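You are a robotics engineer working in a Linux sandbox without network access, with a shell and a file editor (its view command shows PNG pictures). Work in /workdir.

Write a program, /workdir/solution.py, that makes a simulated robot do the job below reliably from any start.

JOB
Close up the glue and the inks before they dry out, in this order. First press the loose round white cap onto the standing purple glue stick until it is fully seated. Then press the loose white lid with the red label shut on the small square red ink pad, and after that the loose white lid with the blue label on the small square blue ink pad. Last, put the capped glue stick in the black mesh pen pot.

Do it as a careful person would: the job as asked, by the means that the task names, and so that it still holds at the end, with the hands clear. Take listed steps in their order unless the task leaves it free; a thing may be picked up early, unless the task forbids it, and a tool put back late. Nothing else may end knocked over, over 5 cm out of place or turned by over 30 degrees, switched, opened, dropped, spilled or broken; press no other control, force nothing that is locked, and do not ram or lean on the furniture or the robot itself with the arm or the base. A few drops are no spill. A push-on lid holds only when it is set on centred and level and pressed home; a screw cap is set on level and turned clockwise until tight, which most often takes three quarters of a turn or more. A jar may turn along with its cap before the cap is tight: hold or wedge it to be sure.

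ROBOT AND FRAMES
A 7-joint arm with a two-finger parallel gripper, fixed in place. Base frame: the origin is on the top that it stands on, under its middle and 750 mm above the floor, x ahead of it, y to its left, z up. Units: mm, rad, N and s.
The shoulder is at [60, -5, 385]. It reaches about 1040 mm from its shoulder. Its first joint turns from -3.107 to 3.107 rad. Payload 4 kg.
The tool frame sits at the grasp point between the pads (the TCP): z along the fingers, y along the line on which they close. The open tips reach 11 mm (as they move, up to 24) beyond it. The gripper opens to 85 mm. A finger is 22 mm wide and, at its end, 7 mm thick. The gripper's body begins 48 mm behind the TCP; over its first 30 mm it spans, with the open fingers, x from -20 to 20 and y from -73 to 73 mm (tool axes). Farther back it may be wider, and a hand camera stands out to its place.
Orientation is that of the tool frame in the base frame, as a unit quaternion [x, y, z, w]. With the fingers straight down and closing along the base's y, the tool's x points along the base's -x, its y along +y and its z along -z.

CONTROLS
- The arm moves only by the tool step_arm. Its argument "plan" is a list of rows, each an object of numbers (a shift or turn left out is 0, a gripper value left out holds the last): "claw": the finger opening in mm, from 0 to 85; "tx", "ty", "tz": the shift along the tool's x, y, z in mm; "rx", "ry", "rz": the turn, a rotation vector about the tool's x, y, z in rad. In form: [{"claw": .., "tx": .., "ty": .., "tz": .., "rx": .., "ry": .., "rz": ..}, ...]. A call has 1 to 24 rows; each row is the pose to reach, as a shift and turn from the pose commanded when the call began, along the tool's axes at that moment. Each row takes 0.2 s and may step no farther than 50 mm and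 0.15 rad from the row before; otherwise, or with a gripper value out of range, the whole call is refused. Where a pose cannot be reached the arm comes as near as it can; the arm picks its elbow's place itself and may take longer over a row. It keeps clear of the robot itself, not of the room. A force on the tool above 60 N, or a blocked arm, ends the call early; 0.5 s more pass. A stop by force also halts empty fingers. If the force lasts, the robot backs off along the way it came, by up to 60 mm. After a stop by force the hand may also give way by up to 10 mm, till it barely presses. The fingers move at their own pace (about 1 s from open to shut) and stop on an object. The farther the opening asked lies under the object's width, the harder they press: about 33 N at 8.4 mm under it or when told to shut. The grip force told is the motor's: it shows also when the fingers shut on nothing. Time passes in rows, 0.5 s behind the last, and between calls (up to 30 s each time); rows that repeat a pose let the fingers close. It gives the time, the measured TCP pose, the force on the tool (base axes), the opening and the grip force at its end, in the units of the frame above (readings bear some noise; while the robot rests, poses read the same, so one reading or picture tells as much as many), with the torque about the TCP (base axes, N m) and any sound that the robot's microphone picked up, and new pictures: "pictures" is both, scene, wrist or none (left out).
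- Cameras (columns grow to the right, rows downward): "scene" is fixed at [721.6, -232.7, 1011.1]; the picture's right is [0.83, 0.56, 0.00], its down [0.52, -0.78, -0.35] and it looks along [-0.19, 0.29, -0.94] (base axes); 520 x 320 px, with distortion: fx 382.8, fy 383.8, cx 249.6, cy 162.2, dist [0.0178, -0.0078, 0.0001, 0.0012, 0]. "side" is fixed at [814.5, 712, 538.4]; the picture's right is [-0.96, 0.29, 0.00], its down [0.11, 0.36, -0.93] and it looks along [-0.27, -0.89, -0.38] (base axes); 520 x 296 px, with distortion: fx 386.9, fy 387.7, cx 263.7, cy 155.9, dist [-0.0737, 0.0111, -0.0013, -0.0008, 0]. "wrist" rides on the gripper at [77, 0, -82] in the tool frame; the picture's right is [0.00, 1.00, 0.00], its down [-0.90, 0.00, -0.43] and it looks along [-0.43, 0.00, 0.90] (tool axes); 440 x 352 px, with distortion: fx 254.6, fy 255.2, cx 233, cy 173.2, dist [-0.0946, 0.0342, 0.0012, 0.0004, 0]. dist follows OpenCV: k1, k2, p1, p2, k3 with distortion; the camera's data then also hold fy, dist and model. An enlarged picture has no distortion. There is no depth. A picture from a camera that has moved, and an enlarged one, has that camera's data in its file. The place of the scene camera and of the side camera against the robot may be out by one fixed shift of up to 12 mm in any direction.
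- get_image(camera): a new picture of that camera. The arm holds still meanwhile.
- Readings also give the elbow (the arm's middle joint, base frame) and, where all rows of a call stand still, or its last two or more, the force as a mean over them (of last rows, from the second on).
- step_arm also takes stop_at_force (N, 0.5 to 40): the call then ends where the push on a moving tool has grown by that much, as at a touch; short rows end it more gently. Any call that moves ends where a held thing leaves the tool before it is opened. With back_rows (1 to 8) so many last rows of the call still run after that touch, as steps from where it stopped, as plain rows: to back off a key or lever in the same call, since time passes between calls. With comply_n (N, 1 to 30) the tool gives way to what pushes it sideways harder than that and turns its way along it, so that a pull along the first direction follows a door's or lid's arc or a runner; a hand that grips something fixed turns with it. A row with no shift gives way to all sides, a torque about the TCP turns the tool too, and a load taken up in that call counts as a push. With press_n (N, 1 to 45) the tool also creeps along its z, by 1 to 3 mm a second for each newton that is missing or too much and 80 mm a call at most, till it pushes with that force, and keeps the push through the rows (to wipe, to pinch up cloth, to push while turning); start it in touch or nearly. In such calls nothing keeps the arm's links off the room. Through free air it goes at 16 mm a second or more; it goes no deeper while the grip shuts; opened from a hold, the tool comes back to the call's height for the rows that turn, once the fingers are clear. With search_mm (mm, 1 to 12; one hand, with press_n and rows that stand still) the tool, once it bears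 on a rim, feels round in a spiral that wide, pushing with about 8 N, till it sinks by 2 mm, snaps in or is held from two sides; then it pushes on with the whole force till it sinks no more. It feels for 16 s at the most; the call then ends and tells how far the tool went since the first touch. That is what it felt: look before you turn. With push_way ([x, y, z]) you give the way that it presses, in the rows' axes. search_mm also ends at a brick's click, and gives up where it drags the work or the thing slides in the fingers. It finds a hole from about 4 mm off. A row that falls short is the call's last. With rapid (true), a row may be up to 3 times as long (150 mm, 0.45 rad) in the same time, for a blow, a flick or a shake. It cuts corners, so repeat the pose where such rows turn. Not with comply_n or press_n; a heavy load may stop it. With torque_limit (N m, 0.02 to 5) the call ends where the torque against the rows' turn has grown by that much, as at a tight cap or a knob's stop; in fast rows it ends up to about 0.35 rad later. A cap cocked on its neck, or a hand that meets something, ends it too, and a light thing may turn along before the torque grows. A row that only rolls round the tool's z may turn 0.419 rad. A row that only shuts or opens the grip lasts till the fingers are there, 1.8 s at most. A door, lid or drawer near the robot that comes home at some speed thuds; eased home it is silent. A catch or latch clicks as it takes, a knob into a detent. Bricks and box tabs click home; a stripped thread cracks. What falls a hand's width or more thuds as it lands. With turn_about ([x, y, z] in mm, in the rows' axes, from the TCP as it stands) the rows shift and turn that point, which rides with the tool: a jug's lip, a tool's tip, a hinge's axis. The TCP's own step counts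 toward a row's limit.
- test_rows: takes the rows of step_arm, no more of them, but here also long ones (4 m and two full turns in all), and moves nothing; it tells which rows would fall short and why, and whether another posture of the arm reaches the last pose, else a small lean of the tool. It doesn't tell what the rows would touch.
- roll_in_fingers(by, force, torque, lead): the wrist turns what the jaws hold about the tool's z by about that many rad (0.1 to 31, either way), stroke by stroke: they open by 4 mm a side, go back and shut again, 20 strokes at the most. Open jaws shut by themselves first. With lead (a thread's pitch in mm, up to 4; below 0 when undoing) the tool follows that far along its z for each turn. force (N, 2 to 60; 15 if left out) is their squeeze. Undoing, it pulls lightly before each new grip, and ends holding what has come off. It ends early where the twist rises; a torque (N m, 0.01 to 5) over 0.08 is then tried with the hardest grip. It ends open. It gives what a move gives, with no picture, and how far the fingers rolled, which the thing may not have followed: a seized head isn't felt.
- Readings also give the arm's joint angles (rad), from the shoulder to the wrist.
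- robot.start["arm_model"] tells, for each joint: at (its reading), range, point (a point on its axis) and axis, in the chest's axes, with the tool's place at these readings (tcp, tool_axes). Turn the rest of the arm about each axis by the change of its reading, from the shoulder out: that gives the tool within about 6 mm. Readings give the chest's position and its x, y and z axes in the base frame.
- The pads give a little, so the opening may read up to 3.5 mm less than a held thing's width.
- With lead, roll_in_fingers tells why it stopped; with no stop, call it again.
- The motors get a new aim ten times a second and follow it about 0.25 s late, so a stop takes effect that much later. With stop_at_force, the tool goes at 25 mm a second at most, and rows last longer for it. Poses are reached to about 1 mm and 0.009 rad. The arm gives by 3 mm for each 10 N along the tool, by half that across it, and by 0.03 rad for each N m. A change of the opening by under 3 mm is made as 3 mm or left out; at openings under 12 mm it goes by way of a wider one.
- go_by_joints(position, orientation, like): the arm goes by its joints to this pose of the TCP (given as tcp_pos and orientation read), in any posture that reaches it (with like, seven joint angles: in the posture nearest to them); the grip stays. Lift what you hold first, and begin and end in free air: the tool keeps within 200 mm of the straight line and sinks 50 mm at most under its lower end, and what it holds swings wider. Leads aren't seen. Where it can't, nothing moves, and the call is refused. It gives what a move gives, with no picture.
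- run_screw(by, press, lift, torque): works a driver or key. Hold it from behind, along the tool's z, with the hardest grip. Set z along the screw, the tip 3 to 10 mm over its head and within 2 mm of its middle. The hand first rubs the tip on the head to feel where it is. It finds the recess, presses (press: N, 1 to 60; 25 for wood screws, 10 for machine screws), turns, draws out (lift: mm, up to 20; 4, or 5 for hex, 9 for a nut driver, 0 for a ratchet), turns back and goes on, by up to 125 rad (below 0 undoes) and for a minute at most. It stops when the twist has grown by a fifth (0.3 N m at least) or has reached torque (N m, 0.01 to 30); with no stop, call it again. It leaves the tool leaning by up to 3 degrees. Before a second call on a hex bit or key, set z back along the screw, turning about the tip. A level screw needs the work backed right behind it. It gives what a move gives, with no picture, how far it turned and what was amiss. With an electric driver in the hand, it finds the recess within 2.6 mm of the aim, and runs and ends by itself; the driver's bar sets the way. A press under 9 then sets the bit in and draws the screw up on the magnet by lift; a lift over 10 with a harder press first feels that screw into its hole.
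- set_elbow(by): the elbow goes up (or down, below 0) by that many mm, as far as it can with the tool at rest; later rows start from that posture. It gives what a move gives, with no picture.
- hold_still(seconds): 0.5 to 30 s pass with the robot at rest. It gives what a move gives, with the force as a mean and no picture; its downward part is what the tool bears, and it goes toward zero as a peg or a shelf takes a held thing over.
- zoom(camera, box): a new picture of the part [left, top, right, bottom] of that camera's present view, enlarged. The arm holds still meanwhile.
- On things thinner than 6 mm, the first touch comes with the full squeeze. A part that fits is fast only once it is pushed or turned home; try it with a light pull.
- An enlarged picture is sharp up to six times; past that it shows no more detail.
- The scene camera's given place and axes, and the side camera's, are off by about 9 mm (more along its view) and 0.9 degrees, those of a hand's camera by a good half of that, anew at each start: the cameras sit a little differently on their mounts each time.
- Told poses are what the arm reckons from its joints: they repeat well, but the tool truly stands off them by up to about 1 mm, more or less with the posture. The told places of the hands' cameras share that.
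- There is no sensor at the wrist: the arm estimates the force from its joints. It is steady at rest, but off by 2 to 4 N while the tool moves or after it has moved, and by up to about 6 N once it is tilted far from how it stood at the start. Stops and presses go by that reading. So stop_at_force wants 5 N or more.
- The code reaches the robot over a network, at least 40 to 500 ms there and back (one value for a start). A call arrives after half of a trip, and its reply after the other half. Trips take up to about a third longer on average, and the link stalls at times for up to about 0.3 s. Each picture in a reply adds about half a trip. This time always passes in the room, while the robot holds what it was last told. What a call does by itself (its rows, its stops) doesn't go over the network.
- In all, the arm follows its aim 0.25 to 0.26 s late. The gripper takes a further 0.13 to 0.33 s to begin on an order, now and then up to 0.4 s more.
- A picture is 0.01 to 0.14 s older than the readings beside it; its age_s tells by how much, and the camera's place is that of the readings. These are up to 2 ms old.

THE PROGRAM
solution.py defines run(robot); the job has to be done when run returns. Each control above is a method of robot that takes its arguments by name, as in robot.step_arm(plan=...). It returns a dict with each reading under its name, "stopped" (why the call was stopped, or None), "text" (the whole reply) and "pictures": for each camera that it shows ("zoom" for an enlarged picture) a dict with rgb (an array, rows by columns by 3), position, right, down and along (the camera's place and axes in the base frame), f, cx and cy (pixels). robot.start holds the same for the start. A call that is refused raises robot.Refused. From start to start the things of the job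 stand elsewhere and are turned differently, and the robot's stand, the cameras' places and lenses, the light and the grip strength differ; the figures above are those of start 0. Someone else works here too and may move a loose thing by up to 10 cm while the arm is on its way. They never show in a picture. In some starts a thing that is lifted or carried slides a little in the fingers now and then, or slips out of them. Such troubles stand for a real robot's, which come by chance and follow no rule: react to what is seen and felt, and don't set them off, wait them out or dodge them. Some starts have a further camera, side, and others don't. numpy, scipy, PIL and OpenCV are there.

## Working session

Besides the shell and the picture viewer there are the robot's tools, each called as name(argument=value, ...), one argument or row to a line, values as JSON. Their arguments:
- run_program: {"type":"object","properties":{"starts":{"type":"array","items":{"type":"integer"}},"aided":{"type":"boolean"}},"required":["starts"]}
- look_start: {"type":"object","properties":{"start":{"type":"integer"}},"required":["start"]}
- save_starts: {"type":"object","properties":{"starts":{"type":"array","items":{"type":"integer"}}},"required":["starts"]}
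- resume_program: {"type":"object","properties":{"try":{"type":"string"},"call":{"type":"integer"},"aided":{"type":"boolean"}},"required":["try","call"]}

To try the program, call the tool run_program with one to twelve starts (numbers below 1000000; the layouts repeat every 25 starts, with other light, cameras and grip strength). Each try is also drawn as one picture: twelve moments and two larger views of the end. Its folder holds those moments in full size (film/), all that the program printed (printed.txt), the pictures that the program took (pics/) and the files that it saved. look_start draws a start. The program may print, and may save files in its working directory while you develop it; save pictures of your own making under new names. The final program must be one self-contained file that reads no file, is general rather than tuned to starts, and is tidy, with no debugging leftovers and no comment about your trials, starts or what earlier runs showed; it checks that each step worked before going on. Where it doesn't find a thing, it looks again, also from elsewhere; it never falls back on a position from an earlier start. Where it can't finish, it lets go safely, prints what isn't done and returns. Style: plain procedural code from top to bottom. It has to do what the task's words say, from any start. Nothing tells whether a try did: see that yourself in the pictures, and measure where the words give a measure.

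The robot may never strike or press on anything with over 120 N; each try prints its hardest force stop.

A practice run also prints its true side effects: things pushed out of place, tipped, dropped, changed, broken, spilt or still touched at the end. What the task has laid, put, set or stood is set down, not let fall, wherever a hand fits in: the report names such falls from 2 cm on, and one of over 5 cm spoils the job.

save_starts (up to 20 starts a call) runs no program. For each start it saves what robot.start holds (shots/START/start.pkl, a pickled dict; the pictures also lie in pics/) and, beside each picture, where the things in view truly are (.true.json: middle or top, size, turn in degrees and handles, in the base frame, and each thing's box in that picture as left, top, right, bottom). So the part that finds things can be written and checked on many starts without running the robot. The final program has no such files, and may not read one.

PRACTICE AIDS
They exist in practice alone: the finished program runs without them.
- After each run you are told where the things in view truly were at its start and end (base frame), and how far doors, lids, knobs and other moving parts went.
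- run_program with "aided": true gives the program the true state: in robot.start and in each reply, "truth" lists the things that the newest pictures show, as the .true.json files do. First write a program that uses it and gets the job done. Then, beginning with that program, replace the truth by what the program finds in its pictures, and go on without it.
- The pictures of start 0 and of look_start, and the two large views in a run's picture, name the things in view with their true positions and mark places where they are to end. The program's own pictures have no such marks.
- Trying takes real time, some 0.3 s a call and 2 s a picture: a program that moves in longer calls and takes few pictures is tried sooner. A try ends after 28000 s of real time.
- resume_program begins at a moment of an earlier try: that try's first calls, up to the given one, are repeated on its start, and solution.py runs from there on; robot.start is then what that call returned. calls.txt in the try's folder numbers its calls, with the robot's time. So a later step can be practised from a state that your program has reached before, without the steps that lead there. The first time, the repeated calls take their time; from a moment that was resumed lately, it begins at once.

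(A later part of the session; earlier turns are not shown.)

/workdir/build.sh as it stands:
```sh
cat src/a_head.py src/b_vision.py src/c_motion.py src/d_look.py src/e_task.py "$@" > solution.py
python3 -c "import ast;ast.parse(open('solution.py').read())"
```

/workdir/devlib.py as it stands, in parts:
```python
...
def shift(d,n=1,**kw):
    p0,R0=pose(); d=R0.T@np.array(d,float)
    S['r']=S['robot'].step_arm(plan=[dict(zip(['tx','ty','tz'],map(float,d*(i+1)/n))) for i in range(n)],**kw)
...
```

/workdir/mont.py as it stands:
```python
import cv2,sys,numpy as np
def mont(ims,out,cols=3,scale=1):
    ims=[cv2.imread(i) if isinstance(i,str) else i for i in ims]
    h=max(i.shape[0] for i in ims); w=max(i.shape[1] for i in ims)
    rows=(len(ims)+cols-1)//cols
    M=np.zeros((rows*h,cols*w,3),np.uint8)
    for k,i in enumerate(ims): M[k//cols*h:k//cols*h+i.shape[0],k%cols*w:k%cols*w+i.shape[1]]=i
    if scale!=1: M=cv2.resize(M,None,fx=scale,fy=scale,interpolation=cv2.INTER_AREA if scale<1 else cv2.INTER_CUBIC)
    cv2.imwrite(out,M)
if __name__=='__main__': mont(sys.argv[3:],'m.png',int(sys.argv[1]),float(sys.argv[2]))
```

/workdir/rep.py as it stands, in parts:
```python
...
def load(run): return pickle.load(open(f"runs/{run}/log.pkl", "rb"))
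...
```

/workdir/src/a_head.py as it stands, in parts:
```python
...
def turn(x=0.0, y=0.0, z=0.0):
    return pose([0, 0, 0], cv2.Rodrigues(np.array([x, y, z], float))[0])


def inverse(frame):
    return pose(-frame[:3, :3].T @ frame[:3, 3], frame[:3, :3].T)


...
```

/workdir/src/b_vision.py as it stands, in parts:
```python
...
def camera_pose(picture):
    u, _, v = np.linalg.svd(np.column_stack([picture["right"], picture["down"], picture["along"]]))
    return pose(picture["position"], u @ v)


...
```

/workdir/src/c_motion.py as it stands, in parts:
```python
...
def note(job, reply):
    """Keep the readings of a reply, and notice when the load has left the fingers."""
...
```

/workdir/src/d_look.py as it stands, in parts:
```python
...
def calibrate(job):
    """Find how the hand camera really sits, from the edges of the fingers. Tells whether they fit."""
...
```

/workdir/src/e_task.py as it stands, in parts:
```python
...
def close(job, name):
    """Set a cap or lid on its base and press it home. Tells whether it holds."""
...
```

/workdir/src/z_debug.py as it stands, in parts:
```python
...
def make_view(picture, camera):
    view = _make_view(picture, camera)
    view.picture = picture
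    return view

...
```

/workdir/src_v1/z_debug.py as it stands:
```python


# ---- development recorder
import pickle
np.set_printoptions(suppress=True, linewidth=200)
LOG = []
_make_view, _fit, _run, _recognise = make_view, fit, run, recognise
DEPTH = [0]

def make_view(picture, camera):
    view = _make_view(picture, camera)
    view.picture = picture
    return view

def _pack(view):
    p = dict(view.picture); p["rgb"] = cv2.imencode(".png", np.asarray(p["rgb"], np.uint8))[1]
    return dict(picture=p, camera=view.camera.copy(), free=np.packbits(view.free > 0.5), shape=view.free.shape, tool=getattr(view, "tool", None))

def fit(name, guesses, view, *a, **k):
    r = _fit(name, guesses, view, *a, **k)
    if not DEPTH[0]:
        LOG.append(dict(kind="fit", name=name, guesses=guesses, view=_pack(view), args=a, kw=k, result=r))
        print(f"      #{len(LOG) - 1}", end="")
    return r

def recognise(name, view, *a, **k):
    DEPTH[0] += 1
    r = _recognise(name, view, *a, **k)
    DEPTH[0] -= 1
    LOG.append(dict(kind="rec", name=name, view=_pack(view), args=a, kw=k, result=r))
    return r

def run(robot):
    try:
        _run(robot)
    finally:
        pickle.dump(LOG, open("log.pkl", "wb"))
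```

View /workdir/runs/051_start45/film.png

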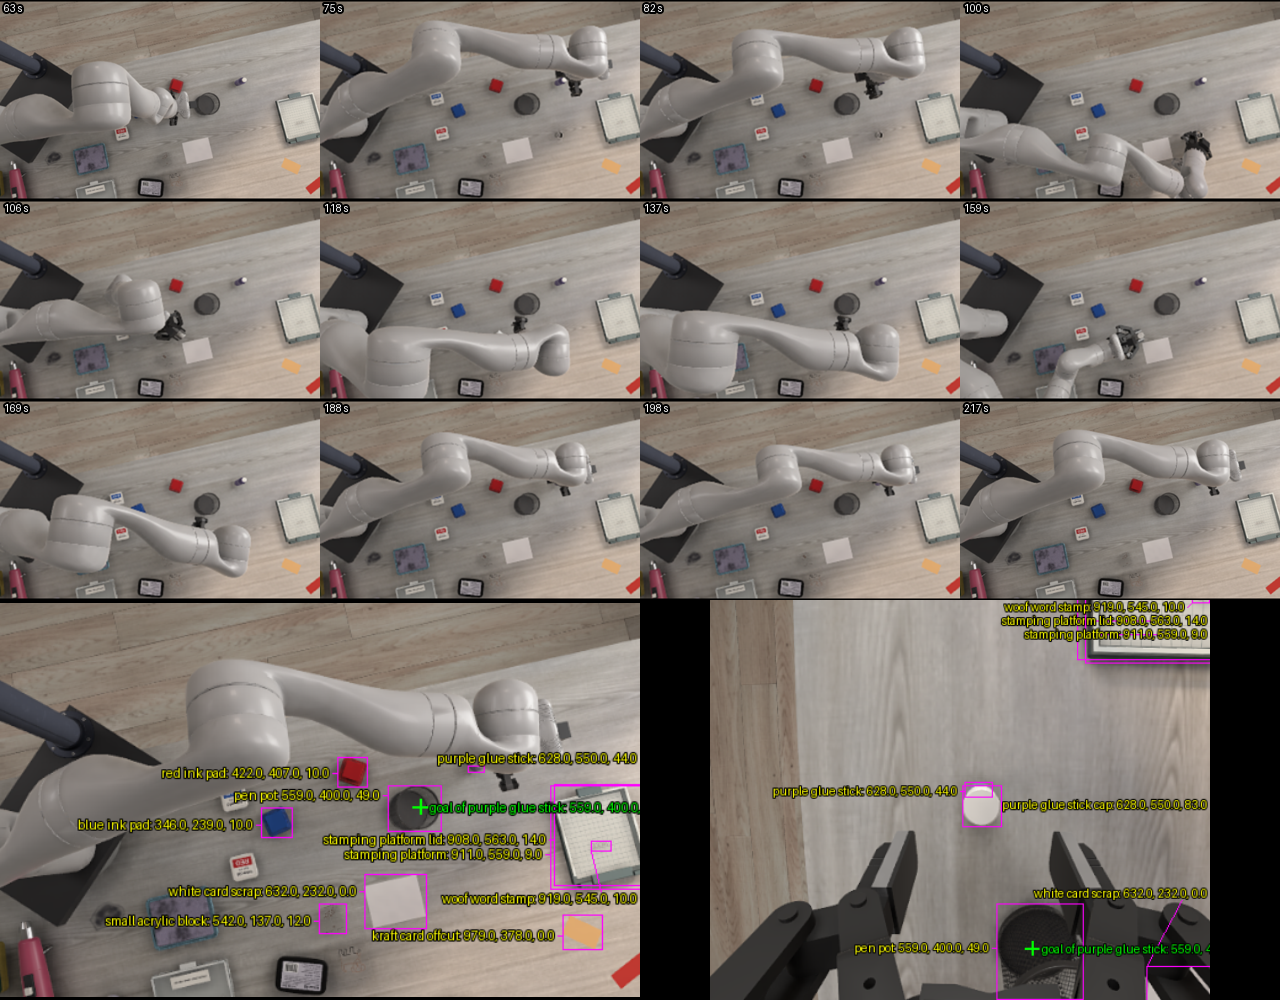

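resume_program(
  try="048_start45",
  call=67,
  aided=true,
)

```text
start 45: the program ran to its end; ended at 135 s after 40 calls; force stops 0; side effects: none; picture: runs/052_start45/film.png
truly, at the start (base frame, mm): purple glue stick middle [627.0, 550.0, 44.0], turned -53.0 degrees; red ink pad middle [422.0, 407.0, 10.0], turned -166.0 degrees; blue ink pad middle [346.0, 239.0, 10.0], turned -34.0 degrees; pen pot middle [559.0, 400.0, 49.0], turned 121.0 degrees; purple glue stick cap middle [467.0, 325.0, 15.0], turned -135.0 degrees; blue ink pad lid middle [247.0, 233.0, 6.0], turned -135.0 degrees; red ink pad lid middle [339.0, 127.0, 6.0], turned -135.0 degrees; small acrylic block middle [542.0, 137.0, 12.0], turned -130.0 degrees
truly, at the end (base frame, mm): purple glue stick middle [627.0, 550.0, 44.0], turned -53.0 degrees; red ink pad middle [422.0, 407.0, 10.0], turned -166.0 degrees; blue ink pad middle [346.0, 239.0, 10.0], turned -34.0 degrees; pen pot middle [559.0, 400.0, 49.0], turned 121.0 degrees; white card scrap middle [632.0, 232.0, 0.0], its own corners [[641.0, 300.0, 0.0], [564.0, 224.0, 0.0], [623.0, 164.0, 0.0], [700.0, 240.0, 0.0]], 100% lying open; dog stamp middle [616.0, 90.0, 19.0], turned -135.0 degrees; small acrylic block middle [542.0, 137.0, 12.0], turned -130.0 degrees; large acrylic block middle [615.0, 87.0, 9.0], turned 45.0 degrees; purple glue stick cap middle [778.0, 281.0, 13.0], turned -140.0 degrees; brown ink pad lid middle [837.0, 99.0, 18.0], turned -102.0 degrees; brown ink pad middle [837.0, 99.0, 10.0], turned -102.0 degrees; black ink pad middle [549.0, 12.0, 11.0], turned -153.0 degrees; black ink pad lid middle [549.0, 12.0, 6.0], turned -153.0 degrees; gold ink pad lid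 middle [798.0, 11.0, 18.0], turned -156.0 degrees; gold ink pad middle [798.0, 11.0, 10.0], turned -156.0 degrees; square acrylic block middle [712.0, -40.0, 9.0], turned 45.0 degrees
truly, parts that move: stamping platform lid turns from 0 (shut) to 180 (open) degrees: -0.3 at the start, -0.3 to -0.3 on the way, -0.3 at the end
```

```bash
cd /workdir && cut -c1-170 runs/052_start45/out.txt | head -70; sed -n 64,70p runs/052_start45/calls.txt | tr '\n' ';'
```

```text
calibrate 
 -> calibrate 0.96 [ 75.4   -3.06 -87.87]
close cap
  visit stick
    #1 rec stick | 0.62 [627.4 550.4  -0.1] up1.00 yaw0
    #2 fit stick W 0.67 c0.87 [627.2 549.5   0.2] up1.00 yaw-0
    #3 fit stick W 0.72 c0.87 [627.2 549.5   0.3] up1.00 yaw0
   -> visit True
  visit cap
    #6 rec cap | 0.36 [582.9 285.6  29. ] up-1.00 yaw0 | 0.30 [508.7 545.4  29. ] up-1.00 yaw0
    #7 fit cap W 0.03 c0.40 [534.8 474.3   0. ] up1.00 yaw0
    #8 fit cap W 0.04 c0.40 [534.8 474.3   0. ] up1.00 yaw0
    #9 rec cap | 0.05 [518.4 474.3  12.5] up0.00 yaw-130 | 0.05 [510.8 485.8  29. ] up-1.00 yaw-0
   -> visit False
  visit cap
    #12 rec cap | 0.43 [570.8 265.1  29. ] up-1.00 yaw0 | 0.41 [597.2 220.   12.6] up-0.00 yaw-133
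    #13 fit cap W 0.17 c0.66 [572.1 264.7  28.9] up-1.00 yaw-8
    #14 fit cap W 0.00 c0.00 [533. 477.   0.] up1.00 yaw0
    #15 rec cap | 0.19 [596.4 250.6  12.5] up-0.00 yaw-41 | 0.13 [547.6 249.1  29. ] up-1.00 yaw0
    #16 fit cap W 0.18 c0.74 [598.9 218.   12.5] up-0.00 yaw-135
    #17 fit cap W 0.00 c0.00 [533. 477.   0.] up1.00 yaw0
    #18 rec cap | 0.22 [598.3 248.8  12.5] up0.00 yaw-47 | 0.14 [576.9 219.4  29. ] up-1.00 yaw0
    #19 fit cap W 0.05 c0.57 [532.9 469.8  -0. ] up1.00 yaw-0
    #20 fit cap W 0.06 c0.57 [532.9 469.8  -0. ] up1.00 yaw-0
    #21 rec cap | 0.09 [542.3 478.9  12.5] up-0.00 yaw0 | 0.06 [519.5 473.7  12.6] up-0.00 yaw20
   -> visit False
  visit cap
    #24 rec cap | 0.39 [372.4 545.2  29. ] up-1.00 yaw-0 | 0.39 [391.2 599.2  12.5] up0.00 yaw135
    #25 fit cap W 0.13 c1.00 [370.7 544.8  29. ] up-1.00 yaw-0
    #26 fit cap W 0.00 c0.00 [533. 477.   0.] up1.00 yaw0
    #27 rec cap | 0.15 [360.9 542.6  12.5] up-0.00 yaw-149 | 0.13 [368.6 565.   29. ] up-1.00 yaw-0
    #28 fit cap W 0.29 c1.00 [391.6 596.9  12.5] up-0.00 yaw142
    #29 fit cap W 0.00 c0.00 [533. 477.   0.] up1.00 yaw0
    #30 rec cap | 0.22 [406.7 606.   29. ] up-1.00 yaw-0 | 0.18 [394.4 617.1  12.5] up0.00 yaw50
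    #31 fit cap W 0.10 c0.70 [526.3 466.8  -0. ] up1.00 yaw0
    #32 fit cap W 0.11 c0.70 [526.3 466.8  -0. ] up1.00 yaw0
    #33 rec cap | 0.11 [509.3 456.3  29. ] up-1.00 yaw0 | 0.09 [517.8 444.4  12.5] up0.00 yaw-180
   -> visit False
  search 
    #38 fit cap F 0.83 c1.00 [747.5 268.1  12.5] up0.00 yaw40
    #39 fit cap F 0.00 c0.00 [533. 477.   0.] up1.00 yaw0
    #40 rec cap | 0.90 [766.  246.   12.3] up-0.00 yaw-140 | 0.28 [756.3 258.9   0. ] up1.00 yaw0
    #41 fit cap F 0.48 c1.00 [ 321.6 -130.6   12.5] up-0.00 yaw42
    #42 fit cap F 0.00 c0.00 [533. 477.   0.] up1.00 yaw0
    #43 rec cap | 0.46 [ 340.6 -111.5   12.5] up-0.00 yaw39 | 0.42 [ 320.1 -132.1   12.4] up-0.00 yaw48
    #44 fit cap F 0.46 c1.00 [697.2 414.1  12.5] up0.00 yaw-158
    #45 fit cap F 0.00 c0.00 [533. 477.   0.] up1.00 yaw0
    #46 rec cap | 0.58 [687.5 436.1  12.5] up0.00 yaw59 | 0.52 [707.1 433.7  12.5] up-0.00 yaw-29
    #47 fit cap F 0.51 c1.00 [710.3 439.2   0. ] up1.00 yaw-0
    #48 fit cap F 0.00 c0.00 [533. 477.   0.] up1.00 yaw0
    #49 rec cap | 0.56 [710.3 417.   12.5] up-0.00 yaw-120 | 0.48 [707.4 435.1   0. ] up1.00 yaw-0
    visit cap
      #52 rec cap | 0.92 [770.  292.1  12.5] up-0.00 yaw42 | 0.68 [862.8 118.1  12.5] up0.00 yaw-19
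      #53 fit cap W 0.72 c1.00 [769.3 291.6  13.2] up0.00 yaw40
      #54 fit cap W 0.00 c0.00 [533. 477.   0.] up1.00 yaw0
      #55 rec cap | 0.93 [788.  269.5  13.1] up0.00 yaw-140 | 0.16 [791.7 292.3  29. ] up-1.00 yaw0
      #56 fit cap W 0.17 c0.48 [768.9 249.7  12.4] up-0.00 yaw-140
      #57 fit cap W 0.00 c0.00 [533. 477.   0.] up1.00 yaw0
      #58 rec cap | 0.11 [771.4 272.   28.9] up-1.00 yaw0
     -> visit True
   -> search True
  turn_over cap
   -> turn_over False
 -> close False
64 58.6 s step_arm;65 61.0 s step_arm;66 63.0 s step_arm;67 67.7 s step_arm;68 67.8 s get_image;69 68.2 s get_image;70 68.4 s get_image;
```

View /workdir/runs/052_start45/film.png

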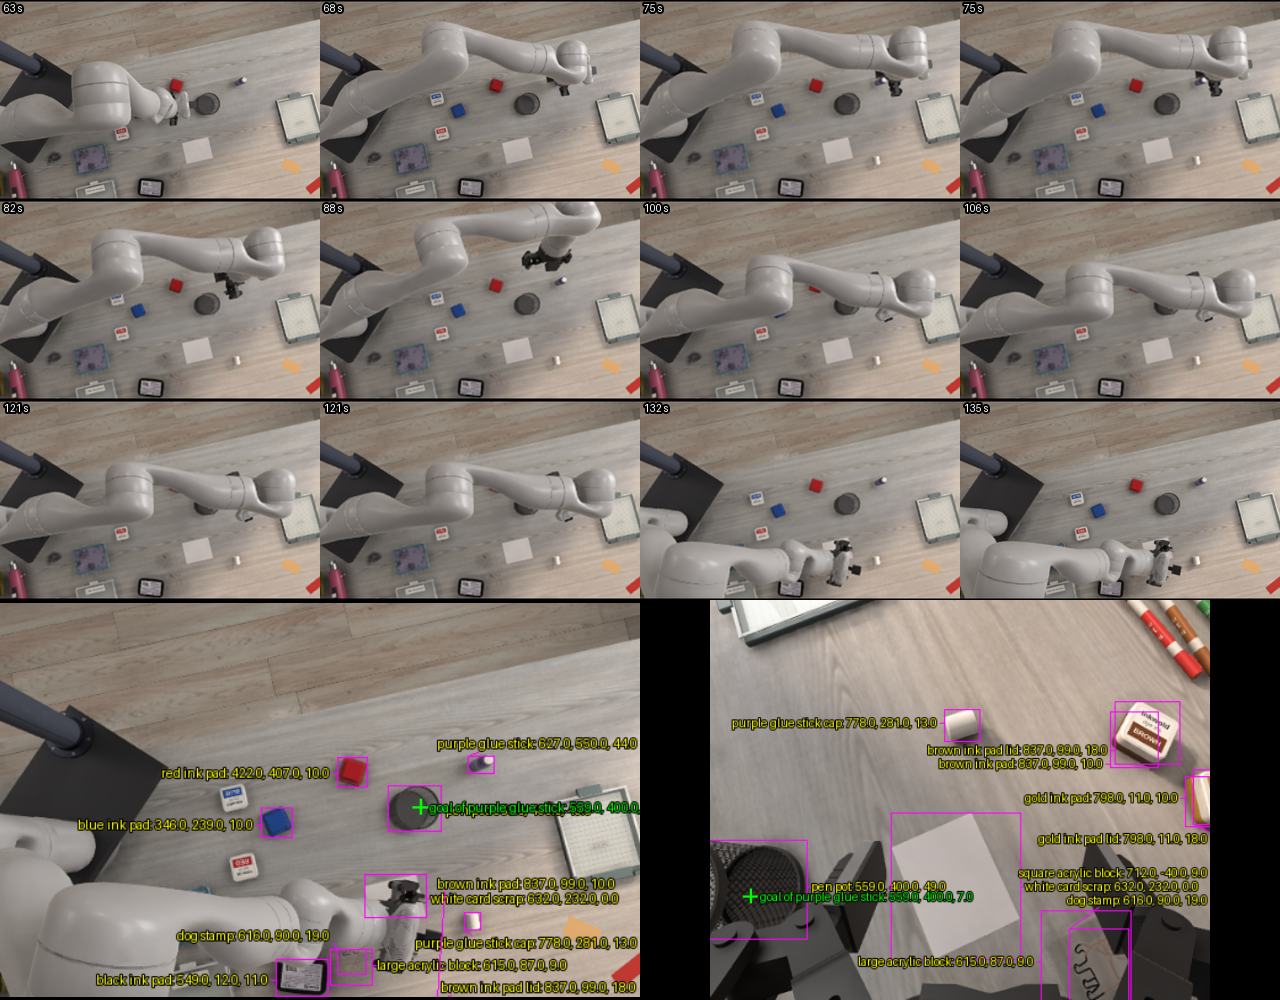

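```bash
cd /workdir && cat > src/x_diag.py <<'E'

_rec0, _fit0 = recognise, fit
def recognise(name, view, *a, **k):
    return [(f, s) for f, s in _rec0(name, view, *a, **k) if not (name == "cap" and np.hypot(f[0, 3] - 460, f[1, 3] - 315) < 60)]
def fit(name, *a, **k):
    f, s = _fit0(name, *a, **k)
    return (f, 0.0) if name == "cap" and np.hypot(f[0, 3] - 460, f[1, 3] - 315) < 60 else (f, s)

def run(robot):
    job = SimpleNamespace(robot=robot, places={}, spots=[np.array([467., 324.6])], failed=[], not_there=[], tumbled={"cap"}, pot_belongs=None, held=None, sounds="")
    note(job, robot.start)
    pictures = {c: robot.get_image(camera=c)["pictures"][c] for c in ("scene", "side", "wrist")}
    job.lenses = {camera: make_view(pictures[camera], camera_pose(pictures[camera])) for camera in pictures}
    job.mount = job.told_mount = inverse(job.tool) @ camera_pose(pictures["wrist"])
    calibrate(job)
    for n, (x, y, yaw) in {"pot": (559.3, 399.1, 0), "stick": (627.7, 548.6, 0), "blue pad": (346.5, 238.2, 56), "blue lid": (247.8, 232.5, -135),
                           "red lid": (339.7, 126.6, -135), "red pad": (422.1, 405.8, 14), "cap": (533, 477, 0)}.items():
        job.places[n] = shift(x, y) @ turn(z=np.radians(yaw))
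    close(job, "cap")
E
sh build.sh src/x_diag.py src/z_debug.py; cat mc2.py; cat mc2.out | tail -30; cat src/y_trouble.py src/w_pick.py
```

```text
from rep import *
exec(open("src/e_task.py").read())
from multiprocessing import Pool
import time
LOGS = []
def take(job, name, tool, width):
    job.grip = inverse(tool) @ job.places[name]; job.held = name
    if name != "pot": job.spots.append(job.places[name][:2, 3])
    LOGS.append(f"take {name} {job.places[name][:2,3].round()} l{np.degrees(np.arccos(-tool[2,2])):.0f} w{width}"); del job.places[name]; return True
def put_down(job, frame): job.places[job.held] = frame; LOGS.append(f"-> {frame[:2,3].round()}"); job.held = None
def locate(job, name): return True
def one(seed):
    rng = np.random.default_rng(seed); LOGS.clear(); t0 = time.time()
    x0, sgn = [(330, -1), (430, -1), (670, 1), (620, 1), (870, 1)][rng.integers(5)]
    pl = {"cap": (x0 - 230 * sgn, 100 * sgn), "red lid": (x0, 150 * sgn), "blue lid": (x0 - 10 * sgn, 10 * sgn)}
    W = {"cap": 13, "red lid": 33, "blue lid": 33, "stick": 13, "red pad": 33, "blue pad": 33, "pot": 42}
    for n in ("pot", "stick", "red pad", "blue pad"):
        while True:
            p = np.array([rng.uniform(200, 1040), rng.uniform(-90, 230) * sgn]); r = np.hypot(p[0] - 60, p[1])
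            if 220 < r < (975 if n == "pot" else 945) and all(np.linalg.norm(p - q) > W[n] + W[m] + 25 for m, q in pl.items()): break
        pl[n] = p
    j = SimpleNamespace(places={k: shift(*v) @ turn(z=rng.uniform(0, 6.3) if "pad" in k else np.pi * (sgn < 0)) for k, v in pl.items()}, failed=[], tumbled=set(), spots=[], held=None, width=85, pot_belongs=None)
    for n in ("cap", "red lid", "blue lid", "capped stick"):
        for k in range(4):
            p = plan_grasp(j, n); base = HOME[n].base
            if p is not None: break
            LOGS.append(f"[room {n}]"); make_room(j, n)
        else: LOGS.append("FAIL")
        j.spots.append(j.places[n][:2, 3])
        j.places[n] = shift(z=HOME[n].seat) @ j.places[base]
        if base != "pot":
            top = carry_points(j.places[n], THINGS[n].height * UP); points = obstacles(j, n, base)
            tools = [grasp_pose(top, bearing(top) + heading, l, 0, top[2], top[2] + 0.6) for heading in np.radians(np.arange(-90, 91, 15)) for l in LEANS]
            if not cheapest_first((strain(tool, 0, points) + 0.3 * strain(shift(z=30) @ tool, 0, points), tool) for tool in tools): LOGS.append("NOPRESS")
            put_pot_back(j)
        if n == "cap": j.places["capped stick"] = j.places.pop("stick"); del j.places["cap"]
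    return f"{seed} {time.time()-t0:.0f}s " + " ".join(LOGS) if LOGS else ""
if __name__ == "__main__":
    with Pool(2) as p:
        for r in p.imap(one, eval(sys.argv[1])):
            if r: print(r, flush=True)
107 20s [room blue lid] take capped stick [886.  17.] l25 w25 -> [723. -42.] [room blue lid] take blue lid [340. -10.] l10 w50 -> [657.  -6.]
108 18s [room red lid] take red lid [ 330. -150.] l0 w50 -> [ 640. -101.]
148 10s [room blue lid] take blue lid [340. -10.] l5 w50 -> [ 560. -100.]
169 11s [room red lid] take capped stick [801. 131.] l10 w25 -> [703.   7.]
178 9s [room red lid] take pot [839.  -1.] l15 w5 -> [822.  68.] take pot [822.  68.] l15 w5 -> [839.  -1.]
186 5s [room red lid] take red lid [ 330. -150.] l5 w50 -> [717. -83.]
202 10s [room red lid] take capped stick [903.  22.] l25 w25 -> [707. -89.] [room red lid] take red lid [ 330. -150.] l0 w64 -> [633. -94.] [room blue lid] take blue lid [340. -10.] l0 w50 -> [597. -44.]
251 3s [room red lid] take red lid [ 330. -150.] l0 w50 -> [ 613. -166.]
255 6s [room red lid] take red lid [ 330. -150.] l0 w50 -> [666.   6.]
272 2s [room blue lid] take blue lid [340. -10.] l0 w50 -> [657. -63.]
273 2s [room blue lid] take blue lid [340. -10.] l0 w50 -> [630.   3.]
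277 9s [room blue lid] take blue lid [340. -10.] l0 w50 -> [664. -85.]
287 6s [room red lid] take capped stick [798. 163.] l10 w25 -> [634. 138.]
324 6s [room blue lid] take pot [903. -79.] l25 w5 -> [846. 126.] take pot [846. 126.] l25 w5 -> [903. -79.]

# ---- development: drop things on purpose
PLANS = [
    {"cap": [("perch", 3, 3)], "red lid": [("perch", 22, 3)], "blue lid": [("perch", -36, 10)], "capped stick": [("drop", 20, -15, 115)]},
    {"red lid": [("drop", -25, 85, 75)], "capped stick": [("drop", 0, 35, 115)], "stick": [("stale",)], "blue lid": [("perch", 9, 3)], "pot": [("stale",)]},
]
TROUBLE = {}
_carry_home, _aim_at_base, _do_job = carry_home, aim_at_base, do_job
def do_job(job, to_do):
    k = int(np.asarray(job.robot.start["pictures"]["scene"]["rgb"]).sum()) % len(PLANS) if PICK is None else PICK
    TROUBLE.update(PLANS[k]); say("PLAN", k)
    _do_job(job, to_do)
def lose(job):
    say("DROP", job.held, fr(job.tool), lean_of(job.tool))
    held, frame = job.held, job.tool @ job.grip
    set_fingers(job, job.held_width + 25)
    job.places[held] = shift(*middle(held, frame)[:2]) @ turn(z=yaw_of(frame)); job.tumbled.add(held); job.held = None
    note(job, job.robot.hold_still(seconds=0.5))
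def aim_at_base(job):
    name = job.held; base = HOME[name].base
    if TROUBLE.get(base):
        TROUBLE[base].pop(0)
        way = unit(np.r_[job.spots[-1] - job.places[base][:2, 3], 0])
        job.places[base] = shift(*80 * way) @ job.places[base] @ turn(z=0.4); say("DROP stale", base)
    goal = _aim_at_base(job)
    if goal is not None and TROUBLE.get(name) and TROUBLE[name][0][0] == "perch":
        _, off, up = TROUBLE[name].pop(0)
        move(job, [shift(*off * unit(goal[:3, 0] * [1, 1, 0])) @ shift(z=THINGS[base].height - HOME[name].seat + up) @ goal])
        if job.held: lose(job)
        return None
    return goal
def carry_home(job, name):
    if not TROUBLE.get(name) or TROUBLE[name][0][0] != "drop":
        return _carry_home(job, name)
    _, lean0, lean1, z = TROUBLE[name][0]
    def off(o):
        s, w = swing_and_twist(o[1]); return abs(np.degrees(s[1]) - lean0) / 10 + abs(s[0]) * 5 + abs(w) + (o[2] > 60) * 9
    _, tool, width = min(upright_grasps(job, name), key=off)
    if not take(job, name, tool, width):
        return False
    TROUBLE[name].pop(0)
    move(job, [shift(z=190 - job.tool[2, 3]) @ job.tool])
    if not job.held: return False
    pts = obstacles(job)
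    opts = [(strain(t, 85, pts) + strain(shift(z=190 - z) @ t, 85, pts) + 9 * ramp(cdist([sp], pts[:, :2]).min(), 90, 40), t) for sp in free_spots(job, name) for h in (-0.6, 0, 0.6)
            for t in [shift(*sp, z) @ hand_axes(bearing(sp) + h, np.radians(lean1))]]
    turned = cheapest_first(opts)[0][1]
    if travel(job, shift(z=190 - z) @ turned): move(job, [turned])
    if job.held: lose(job)
    return False
PICK = None
```

resume_program(
  try="048_start45",
  call=1,
)

```text
start 45: the program ran to its end; ended at 2638 s after 1282 calls; force stops 1, the hardest at 80 N; side effects: desk lamp tipped; desk lamp was pushed out of place; picture: runs/053_start45/film.png
truly, at the start (base frame, mm): purple glue stick middle [627.0, 550.0, 44.0], turned -53.0 degrees; red ink pad middle [422.0, 407.0, 10.0], turned -166.0 degrees; blue ink pad middle [346.0, 239.0, 10.0], turned -34.0 degrees; pen pot middle [559.0, 400.0, 49.0], turned 121.0 degrees; purple glue stick cap middle [467.0, 325.0, 15.0], turned -135.0 degrees; blue ink pad lid middle [247.0, 233.0, 6.0], turned -135.0 degrees; red ink pad lid middle [339.0, 127.0, 6.0], turned -135.0 degrees; small acrylic block middle [542.0, 137.0, 12.0], turned -130.0 degrees
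truly, at the end (base frame, mm): purple glue stick middle [627.0, 550.0, 44.0], turned -53.0 degrees; red ink pad middle [422.0, 407.0, 10.0], turned -166.0 degrees; blue ink pad middle [346.0, 239.0, 10.0], turned -34.0 degrees; pen pot middle [559.0, 400.0, 49.0], turned 121.0 degrees; blue ink pad lid middle [247.0, 233.0, 6.0], turned -135.0 degrees
truly, parts that move: stamping platform lid turns from 0 (shut) to 180 (open) degrees: -0.3 at the start, -0.3 to -0.3 on the way, -0.3 at the end; stamp case lid turns from 0 (shut) to 178 (open) degrees: -0 at the start, -0 to -0 on the way, -0 at the end; mister pump head slides from 0 (shut) to 5 (open) mm: -0 at the start, -0 to -0 on the way, -0 at the end; heat tool switch slides from 0 (shut) to 14 (open) mm: 0 at the start, 0 to 0 on the way, 0 at the end; heart punch lever turns from 0 (shut) to 15 (open) degrees: -0 at the start, -0 to -0 on the way, -0 at the end; left low cupboard door turns from 0 (shut) to 108 (open) degrees: 0 at the start, 0 to 0 on the way, 0 at the end; desk lamp switch slides from 0 (shut) to 2 (open) mm: -0 at the start, -0 to -0 on the way, -0 at the end
```

```bash
cd /workdir && grep -n -E "stopped|go_by" runs/053_start45/out.txt | cut -c1-260; grep -c "visit cap" runs/053_start45/out.txt; grep -n -E "^ *(take|turn_over|search| -> search| -> visit True)" runs/053_start45/out.txt | cut -c1-150; python3 - <<'E'
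import re
t=open('runs/053_start45/out.txt').read().splitlines()
for i,l in enumerate(t):
    if 'stopped' in l: print('\n'.join(x[:170] for x in t[i-12:i+4]))
E
```

```text
820:      go_by_joints [0.127, 0.829, 0.016, 1.607, -0.169, 0.093, 0.169] [747.3  84.3 176.2] up-0.82 yaw7 [744.4  85.1 172.6] up-0.82 yaw8
821:       -> go_by_joints True
900:      go_by_joints [-0.74, 0.546, 0.3, 1.913, -0.215, 0.808, 0.232] [ 288.6 -316.   197.3] up-1.00 yaw-53 [ 289.5 -317.1  201.1] up-1.00 yaw-53
901:       -> go_by_joints True
1166:      go_by_joints [0.01, 0.667, 0.093, 1.607, -0.073, 0.958, 0.079] [533.4 -19.1 204. ] up-1.00 yaw-2 [530.1 -17.5 201. ] up-1.00 yaw-2
1167:       -> go_by_joints True
1246:      step {} [ 182.8 -421.1  292.9] F [ 0.2  1.1 -1.7]  stopped in row 7: the force on the tool passed its limit at 80 N (the readings are from after the st
2453:      go_by_joints [-0.192, 0.473, 0.23, 2.037, -0.15, 0.735, 0.183] [ 390.2 -123.8  199.7] up-1.00 yaw-19 [ 387.1 -119.9  201.1] up-1.00 yaw-19
2454:       -> go_by_joints True
2565:    go_by_joints [-1.148, 0.145, 0.403, 2.231, -0.351, 0.187, 0.353] [  89.  -455.9  321.5] up-0.83 yaw-86 [  92.5 -458.8  320. ] up-0.83 yaw-86
2567:     -> go_by_joints False
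2662:      go_by_joints [-0.738, 0.618, 0.347, 1.74, -0.25, 0.916, 0.239] [ 311.1 -360.7  204.7] up-1.00 yaw-55 [ 309.1 -358.3  201.2] up-1.00 yaw-55
2663:       -> go_by_joints True
2699:    go_by_joints [-1.356, 0.164, 0.171, 2.217, -0.202, 0.171, 0.213] [  91.6 -459.2  316. ] up-0.83 yaw-85 [  92.5 -458.8  320. ] up-0.83 yaw-86
2701:     -> go_by_joints False
2712:      go_by_joints [-1.998, 0.909, 0.028, 1.459, -0.145, 0.185, 0.136] [-246.6 -655.6  160.8] up-0.83 yaw-115 [-259.4 -653.4  172.5] up-0.82 yaw-116
2713:       -> go_by_joints True
2728:    go_by_joints [-2.873, 0.565, -0.995, 2.525, -0.934, -0.597, 0.993] [-147.2 -333.4  219.4] up-0.83 yaw-121 [138.2 453.3 320. ] up-0.83 yaw80
2729:     -> go_by_joints True
2839:      go_by_joints [-0.667, 0.136, -1.911, 2.534, 1.185, 0.148, -1.15] [180.  310.8 298.5] up-0.83 yaw69 [ 377.8 -551.3  174.5] up-0.82 yaw-60
2840:       -> go_by_joints True
2859:      go_by_joints [0.093, 0.806, 0.002, 1.691, -0.159, 0.037, 0.173] [725.8  63.9 170.7] up-0.82 yaw6 [728.9  64.6 174.5] up-0.82 yaw6
2860:       -> go_by_joints True
122
8:   -> visit True
39:  search 
114:     -> visit True
115:   -> search True
116:  turn_over cap
122:   -> visit True
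123:  take stick [626.2 548.4  70. ] up-0.97 yaw44 swing[-0. 15.] twist-0 w25
160:  search 
202:     -> visit True
203:   -> search True
204:  turn_over cap
205:    take cap [265.6 235.4  51.9] up-1.00 yaw45 swing[ 0. -0.] twist4 w24.96
249:   -> visit True
250:  turn_over cap
251:    take cap [267.7 238.7  52.8] up-1.00 yaw45 swing[ 0. -0.] twist4 w24.96
283:   -> visit True
284:  turn_over cap
285:    take cap [267.9 238.5  52.7] up-1.00 yaw44 swing[ 0. -0.] twist4 w24.96
375:  search 
444:     -> visit True
445:   -> search True
446:  turn_over cap
447:    take cap [533.2 -16.5  26.4] up-0.82 yaw-63 swing[ 31. -17.] twist61 w24.96
476:   -> visit True
477:  turn_over cap
478:    take cap [533.8 -17.5  23.2] up-0.57 yaw116 swing[ 48. -26.] twist-118 w24.96
501:   -> visit True
502:  turn_over cap
503:    take cap [530.7 -11.9  27.1] up-0.91 yaw-64 swing[ 22. -12.] twist62 w24.96
554:  search 
1322:     -> visit True
1323:   -> search True
1324:  turn_over cap
1325:    take cap [275.2 244.8  46. ] up-0.71 yaw45 swing[  3. -45.] twist4 w24.96
1415:  search 
1610:     -> visit True
1611:   -> search True
1612:  turn_over cap
1613:    take cap [264.3 233.9  47.9] up-0.71 yaw45 swing[  3. -45.] twist4 w24.96
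1645:   -> visit True
1646:  turn_over cap
1647:    take cap [264.3 234.8  49.2] up-0.82 yaw45 swing[  2. -35.] twist4 w24.96
1725:  search 
1914:     -> visit True
1915:   -> search True
1916:  turn_over cap
1917:    take cap [550.4  11.   26.4] up-0.82 yaw-59 swing[ 31. -17.] twist61 w24.96
1974:  search 
2881:   -> search False
    #1255 fit cap F 0.00 c0.00 [521.    7.5  12.2] up0.00 yaw26
    #1256 rec cap | 0.21 [ 944.1 -255.4    0.2] up1.00 yaw-0 | 0.20 [ 973.5 -281.1   29.1] up-1.00 yaw0
    #1257 fit cap F 0.59 c0.94 [ 278.7 -287.4   28.7] up-1.00 yaw0
    #1258 fit cap F 0.00 c0.00 [521.    7.5  12.2] up0.00 yaw26
    #1259 rec cap | 0.62 [ 286.2 -274.1   12.6] up0.00 yaw-64 | 0.59 [ 284.5 -299.6    0.1] up1.00 yaw0
    #1260 fit cap F 0.46 c0.99 [831.1  79.4  29.1] up-1.00 yaw-0
    #1261 fit cap F 0.00 c0.00 [521.    7.5  12.2] up0.00 yaw26
    #1262 rec cap | 0.50 [830.2  66.8  29.1] up-1.00 yaw-0 | 0.49 [862.5  57.4  12.5] up0.00 yaw52
    #1263 fit cap F 0.57 c0.86 [ 312.  -328.6   12.6] up0.00 yaw-65
    #1264 fit cap F 0.00 c0.00 [521.    7.5  12.2] up0.00 yaw26
    #1265 rec cap | 0.64 [ 312.7 -332.    12.5] up-0.00 yaw-70 | 0.58 [ 284.9 -300.6    0.1] up1.00 yaw0
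    visit cap
      step {} [ 182.8 -421.1  292.9] F [ 0.2  1.1 -1.7]  stopped in row 7: the force on the tool passed its limit at 80 N (the readings are from after the st
     -> visit False
    visit cap
      #1268 rec cap | 0.68 [ 367.6 -103.    12.5] up-0.00 yaw-45 | 0.58 [376.  -95.7  12.5] up-0.00 yaw137
```

View /workdir/runs/053_start45/film.png

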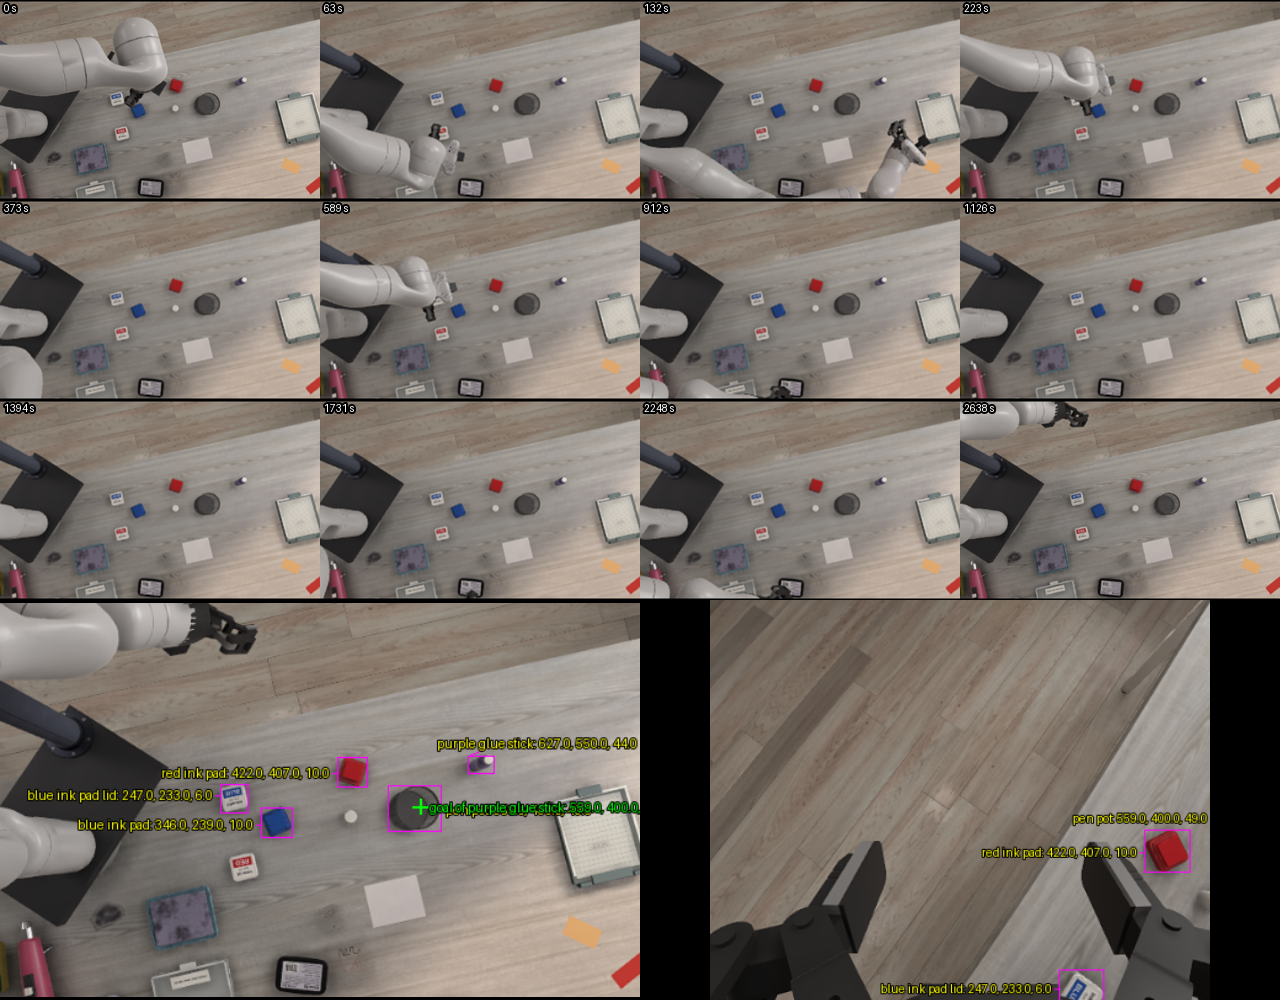

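```bash
cd /workdir && ls shots | tr '\n' ' '; ls shots/0 shots/0/pics 2>/dev/null; python3 - <<'E'
import json,glob,collections,numpy as np
tall=collections.defaultdict(list)
for f in glob.glob('shots/*/**/*.true.json',recursive=True):
    d=json.load(open(f))
    items=d if isinstance(d,list) else d.get('things',d)
    for t in items:
        if 'foot_top_z' in t and t['foot_top_z'][1]>45: tall[t['name']].append((int(f.split('/')[1]),t['centre'],t['size'],t['foot_top_z'],t.get('yaw')))
for n,v in tall.items(): print(n,len(v),v[0])
print(items[0])
E
```

```text
0 1 10 11 12 13 14 2 25 26 27 28 29 3 30 31 32 33 34 35 36 37 38 39 4 5 52 57 6 60 61 63 7 8 9 shots/0:
pics
start.pkl

shots/0/pics:
000_scene.json
000_scene.png
000_scene.true.json
000_side.json
000_side.png
000_side.true.json
000_wrist.json
000_wrist.png
000_wrist.true.json
purple glue stick 105 (3, [787.0, 84.0, 44.0], [25.0, 25.0, 87.0], [0.0, 87.0], -33.0)
pen pot 105 (3, [798.0, -384.0, 49.0], [80.0, 80.0, 98.0], [0.0, 98.0], 129.0)
{'name': 'purple glue stick', 'centre': [480.0, -66.0, 44.0], 'size': [25.0, 25.0, 87.0], 'yaw': -19.0, 'tilt': 0, 'foot_top_z': [0.0, 87.0], 'box': [320, 97, 334, 113]}
```

```bash
cd /workdir && python3 - <<'E'
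import json,glob,collections,numpy as np,pickle
seen=collections.defaultdict(dict)
for f in glob.glob('shots/*/pics/*.true.json'):
    d=json.load(open(f))
    items=d if isinstance(d,list) else d.get('things',d)
    for t in items: seen[int(f.split('/')[1])][t['name']]=t
print(collections.Counter(n for s in seen.values() for n in s))
for k in sorted(seen):
    if k>=25: continue
    st=pickle.load(open(f'shots/{k}/start.pkl','rb'))
    s=seen[k]
    b=lambda n: f"{np.degrees(np.arctan2(s[n]['centre'][1],s[n]['centre'][0]-60)):.0f}/{np.hypot(s[n]['centre'][1],s[n]['centre'][0]-60):.0f}" if n in s else '-'
    p=st['tcp_pos']
    print(k,p,f"b{np.degrees(np.arctan2(p[1],p[0]-60)):.0f}",[b(n) for n in ('purple glue stick','red ink pad','blue ink pad','pen pot','purple glue stick cap','red ink pad lid','blue ink pad lid')],s.get('white card scrap',{}).get('centre'), np.round(st['pictures']['scene']['position']), 'side' in st['pictures'] and np.round(st['pictures']['side']['position']))
E
python3 mont.py 4 0.75 $(for i in 0 1 2 3 4 5 6 7 8 9 10 11; do ls shots/$i/pics/000_side.png 2>/dev/null || echo shots/$i/pics/000_scene.png; done)
```

```text
Counter({'purple glue stick': 35, 'red ink pad': 35, 'blue ink pad': 35, 'pen pot': 35, 'purple glue stick cap': 21, 'blue ink pad lid': 18, 'small acrylic block': 16, 'white card scrap': 16, 'dog stamp': 15, 'red ink pad lid': 13, 'large acrylic block': 13, 'black ink pad': 12, 'black ink pad lid': 12, 'paw stamp': 8, 'brown ink pad lid': 7, 'square acrylic block': 6, 'gold ink pad lid': 6, 'brown ink pad': 6, 'bone stamp': 5, 'stamp scrubbing pad': 5, 'stamp case lid': 3, 'stamp case': 3, 'kraft card offcut': 3, 'red marker': 3, 'gift box roof': 3, 'red marker cap': 3, 'stamping platform lid': 3, 'bowl stamp': 2, 'mister pump head':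 2, 'gold ink pad': 2, 'long acrylic block': 2, 'woof word stamp': 2, 'brown marker': 2, 'stamping platform': 2, 'brown marker cap': 1, 'red card offcut': 1, 'heart stamp': 1})
0 [420.5, 186.8, 382.5] b27 ['-11/750', '-19/576', '-1/479', '-2/843', '-', '-', '-2/380'] None [ 722. -233. 1011.] [814. 712. 538.]
1 [449.2, 163.9, 310.2] b23 ['54/727', '41/350', '54/575', '46/823', '44/467', '31/245', '63/261'] [561.0, 232.0, 0.0] [ 420.  231. 1102.] [ 105. 1120.  377.]
2 [391.2, 394.4, 318.5] b50 ['8/315', '6/922', '-8/739', '12/225', '-', '-', '-'] [589.0, 283.0, 0.0] [ 671.  224. 1155.] [ -98. -543.  488.]
3 [452.1, 158.6, 357.3] b22 ['7/732', '6/379', '12/514', '-27/832', '-11/510', '-', '-2/280'] None [ 352. -303. 1083.] [800. 625. 515.]
4 [88.9, 450.5, 411.8] b86 ['29/685', '55/499', '70/466', '45/855', '-', '-', '-'] None [ 462.  371. 1114.] [ 343. 1212.  492.]
5 [452.7, -300.8, 374.5] b-37 ['7/809', '-20/542', '-9/514', '2/760', '-', '-22/399', '-'] None [ 622. -182. 1060.] [538. 718. 455.]
6 [542.9, -20.8, 312.1] b-2 ['13/423', '23/486', '-11/449', '40/275', '17/345', '15/580', '1/550'] None [333. 162. 986.] [-174.  600.  447.]
7 [293.4, -421.9, 309.7] b-61 ['-46/402', '-77/614', '-76/439', '-105/233', '-85/442', '-', '-'] [283.0, -389.0, 0.0] [ -16. -444. 1064.] [   10. -1158.   444.]
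8 [540.3, -57.9, 347.2] b-7 ['5/523', '31/303', '-16/360', '-8/222', '15/393', '14/628', '1/600'] None [ 568.  281. 1320.] [ 671. -688.  396.]
9 [428.5, 362.2, 312.4] b45 ['-9/425', '-6/312', '13/262', '49/233', '-', '-', '-'] [339.0, 283.0, 0.0] [ 329.  -36. 1000.] [  45. -574.  489.]
10 [415.0, 337.1, 346.0] b44 ['45/501', '66/565', '49/570', '88/283', '63/470', '61/704', '49/670'] None [  17.   98. 1021.] [997.  92. 382.]
11 [384.6, 384.6, 330.0] b50 ['39/410', '-4/662', '2/907', '19/360', '-', '-', '-'] [589.0, 283.0, 0.0] [ 693.    7. 1108.] [1414.   70.  532.]
12 [465.9, -252.5, 310.2] b-32 ['-2/805', '-27/416', '11/374', '-1/615', '-11/510', '-29/309', '-2/280'] [610.0, -283.0, 0.0] [ 780.  -63. 1013.] [1137.  428.  407.]
13 [437.7, 171.4, 408.2] b24 ['-18/517', '-13/656', '3/530', '-4/961', '-', '-', '-'] None [ 531. -115. 1148.] [1401.  389.  426.]
14 [403.4, 364.1, 346.2] b47 ['39/360', '15/674', '-6/859', '23/294', '-', '-', '-'] [589.0, 283.0, 0.0] [ 739. -142. 1086.] [ 946. -664.  488.]
```

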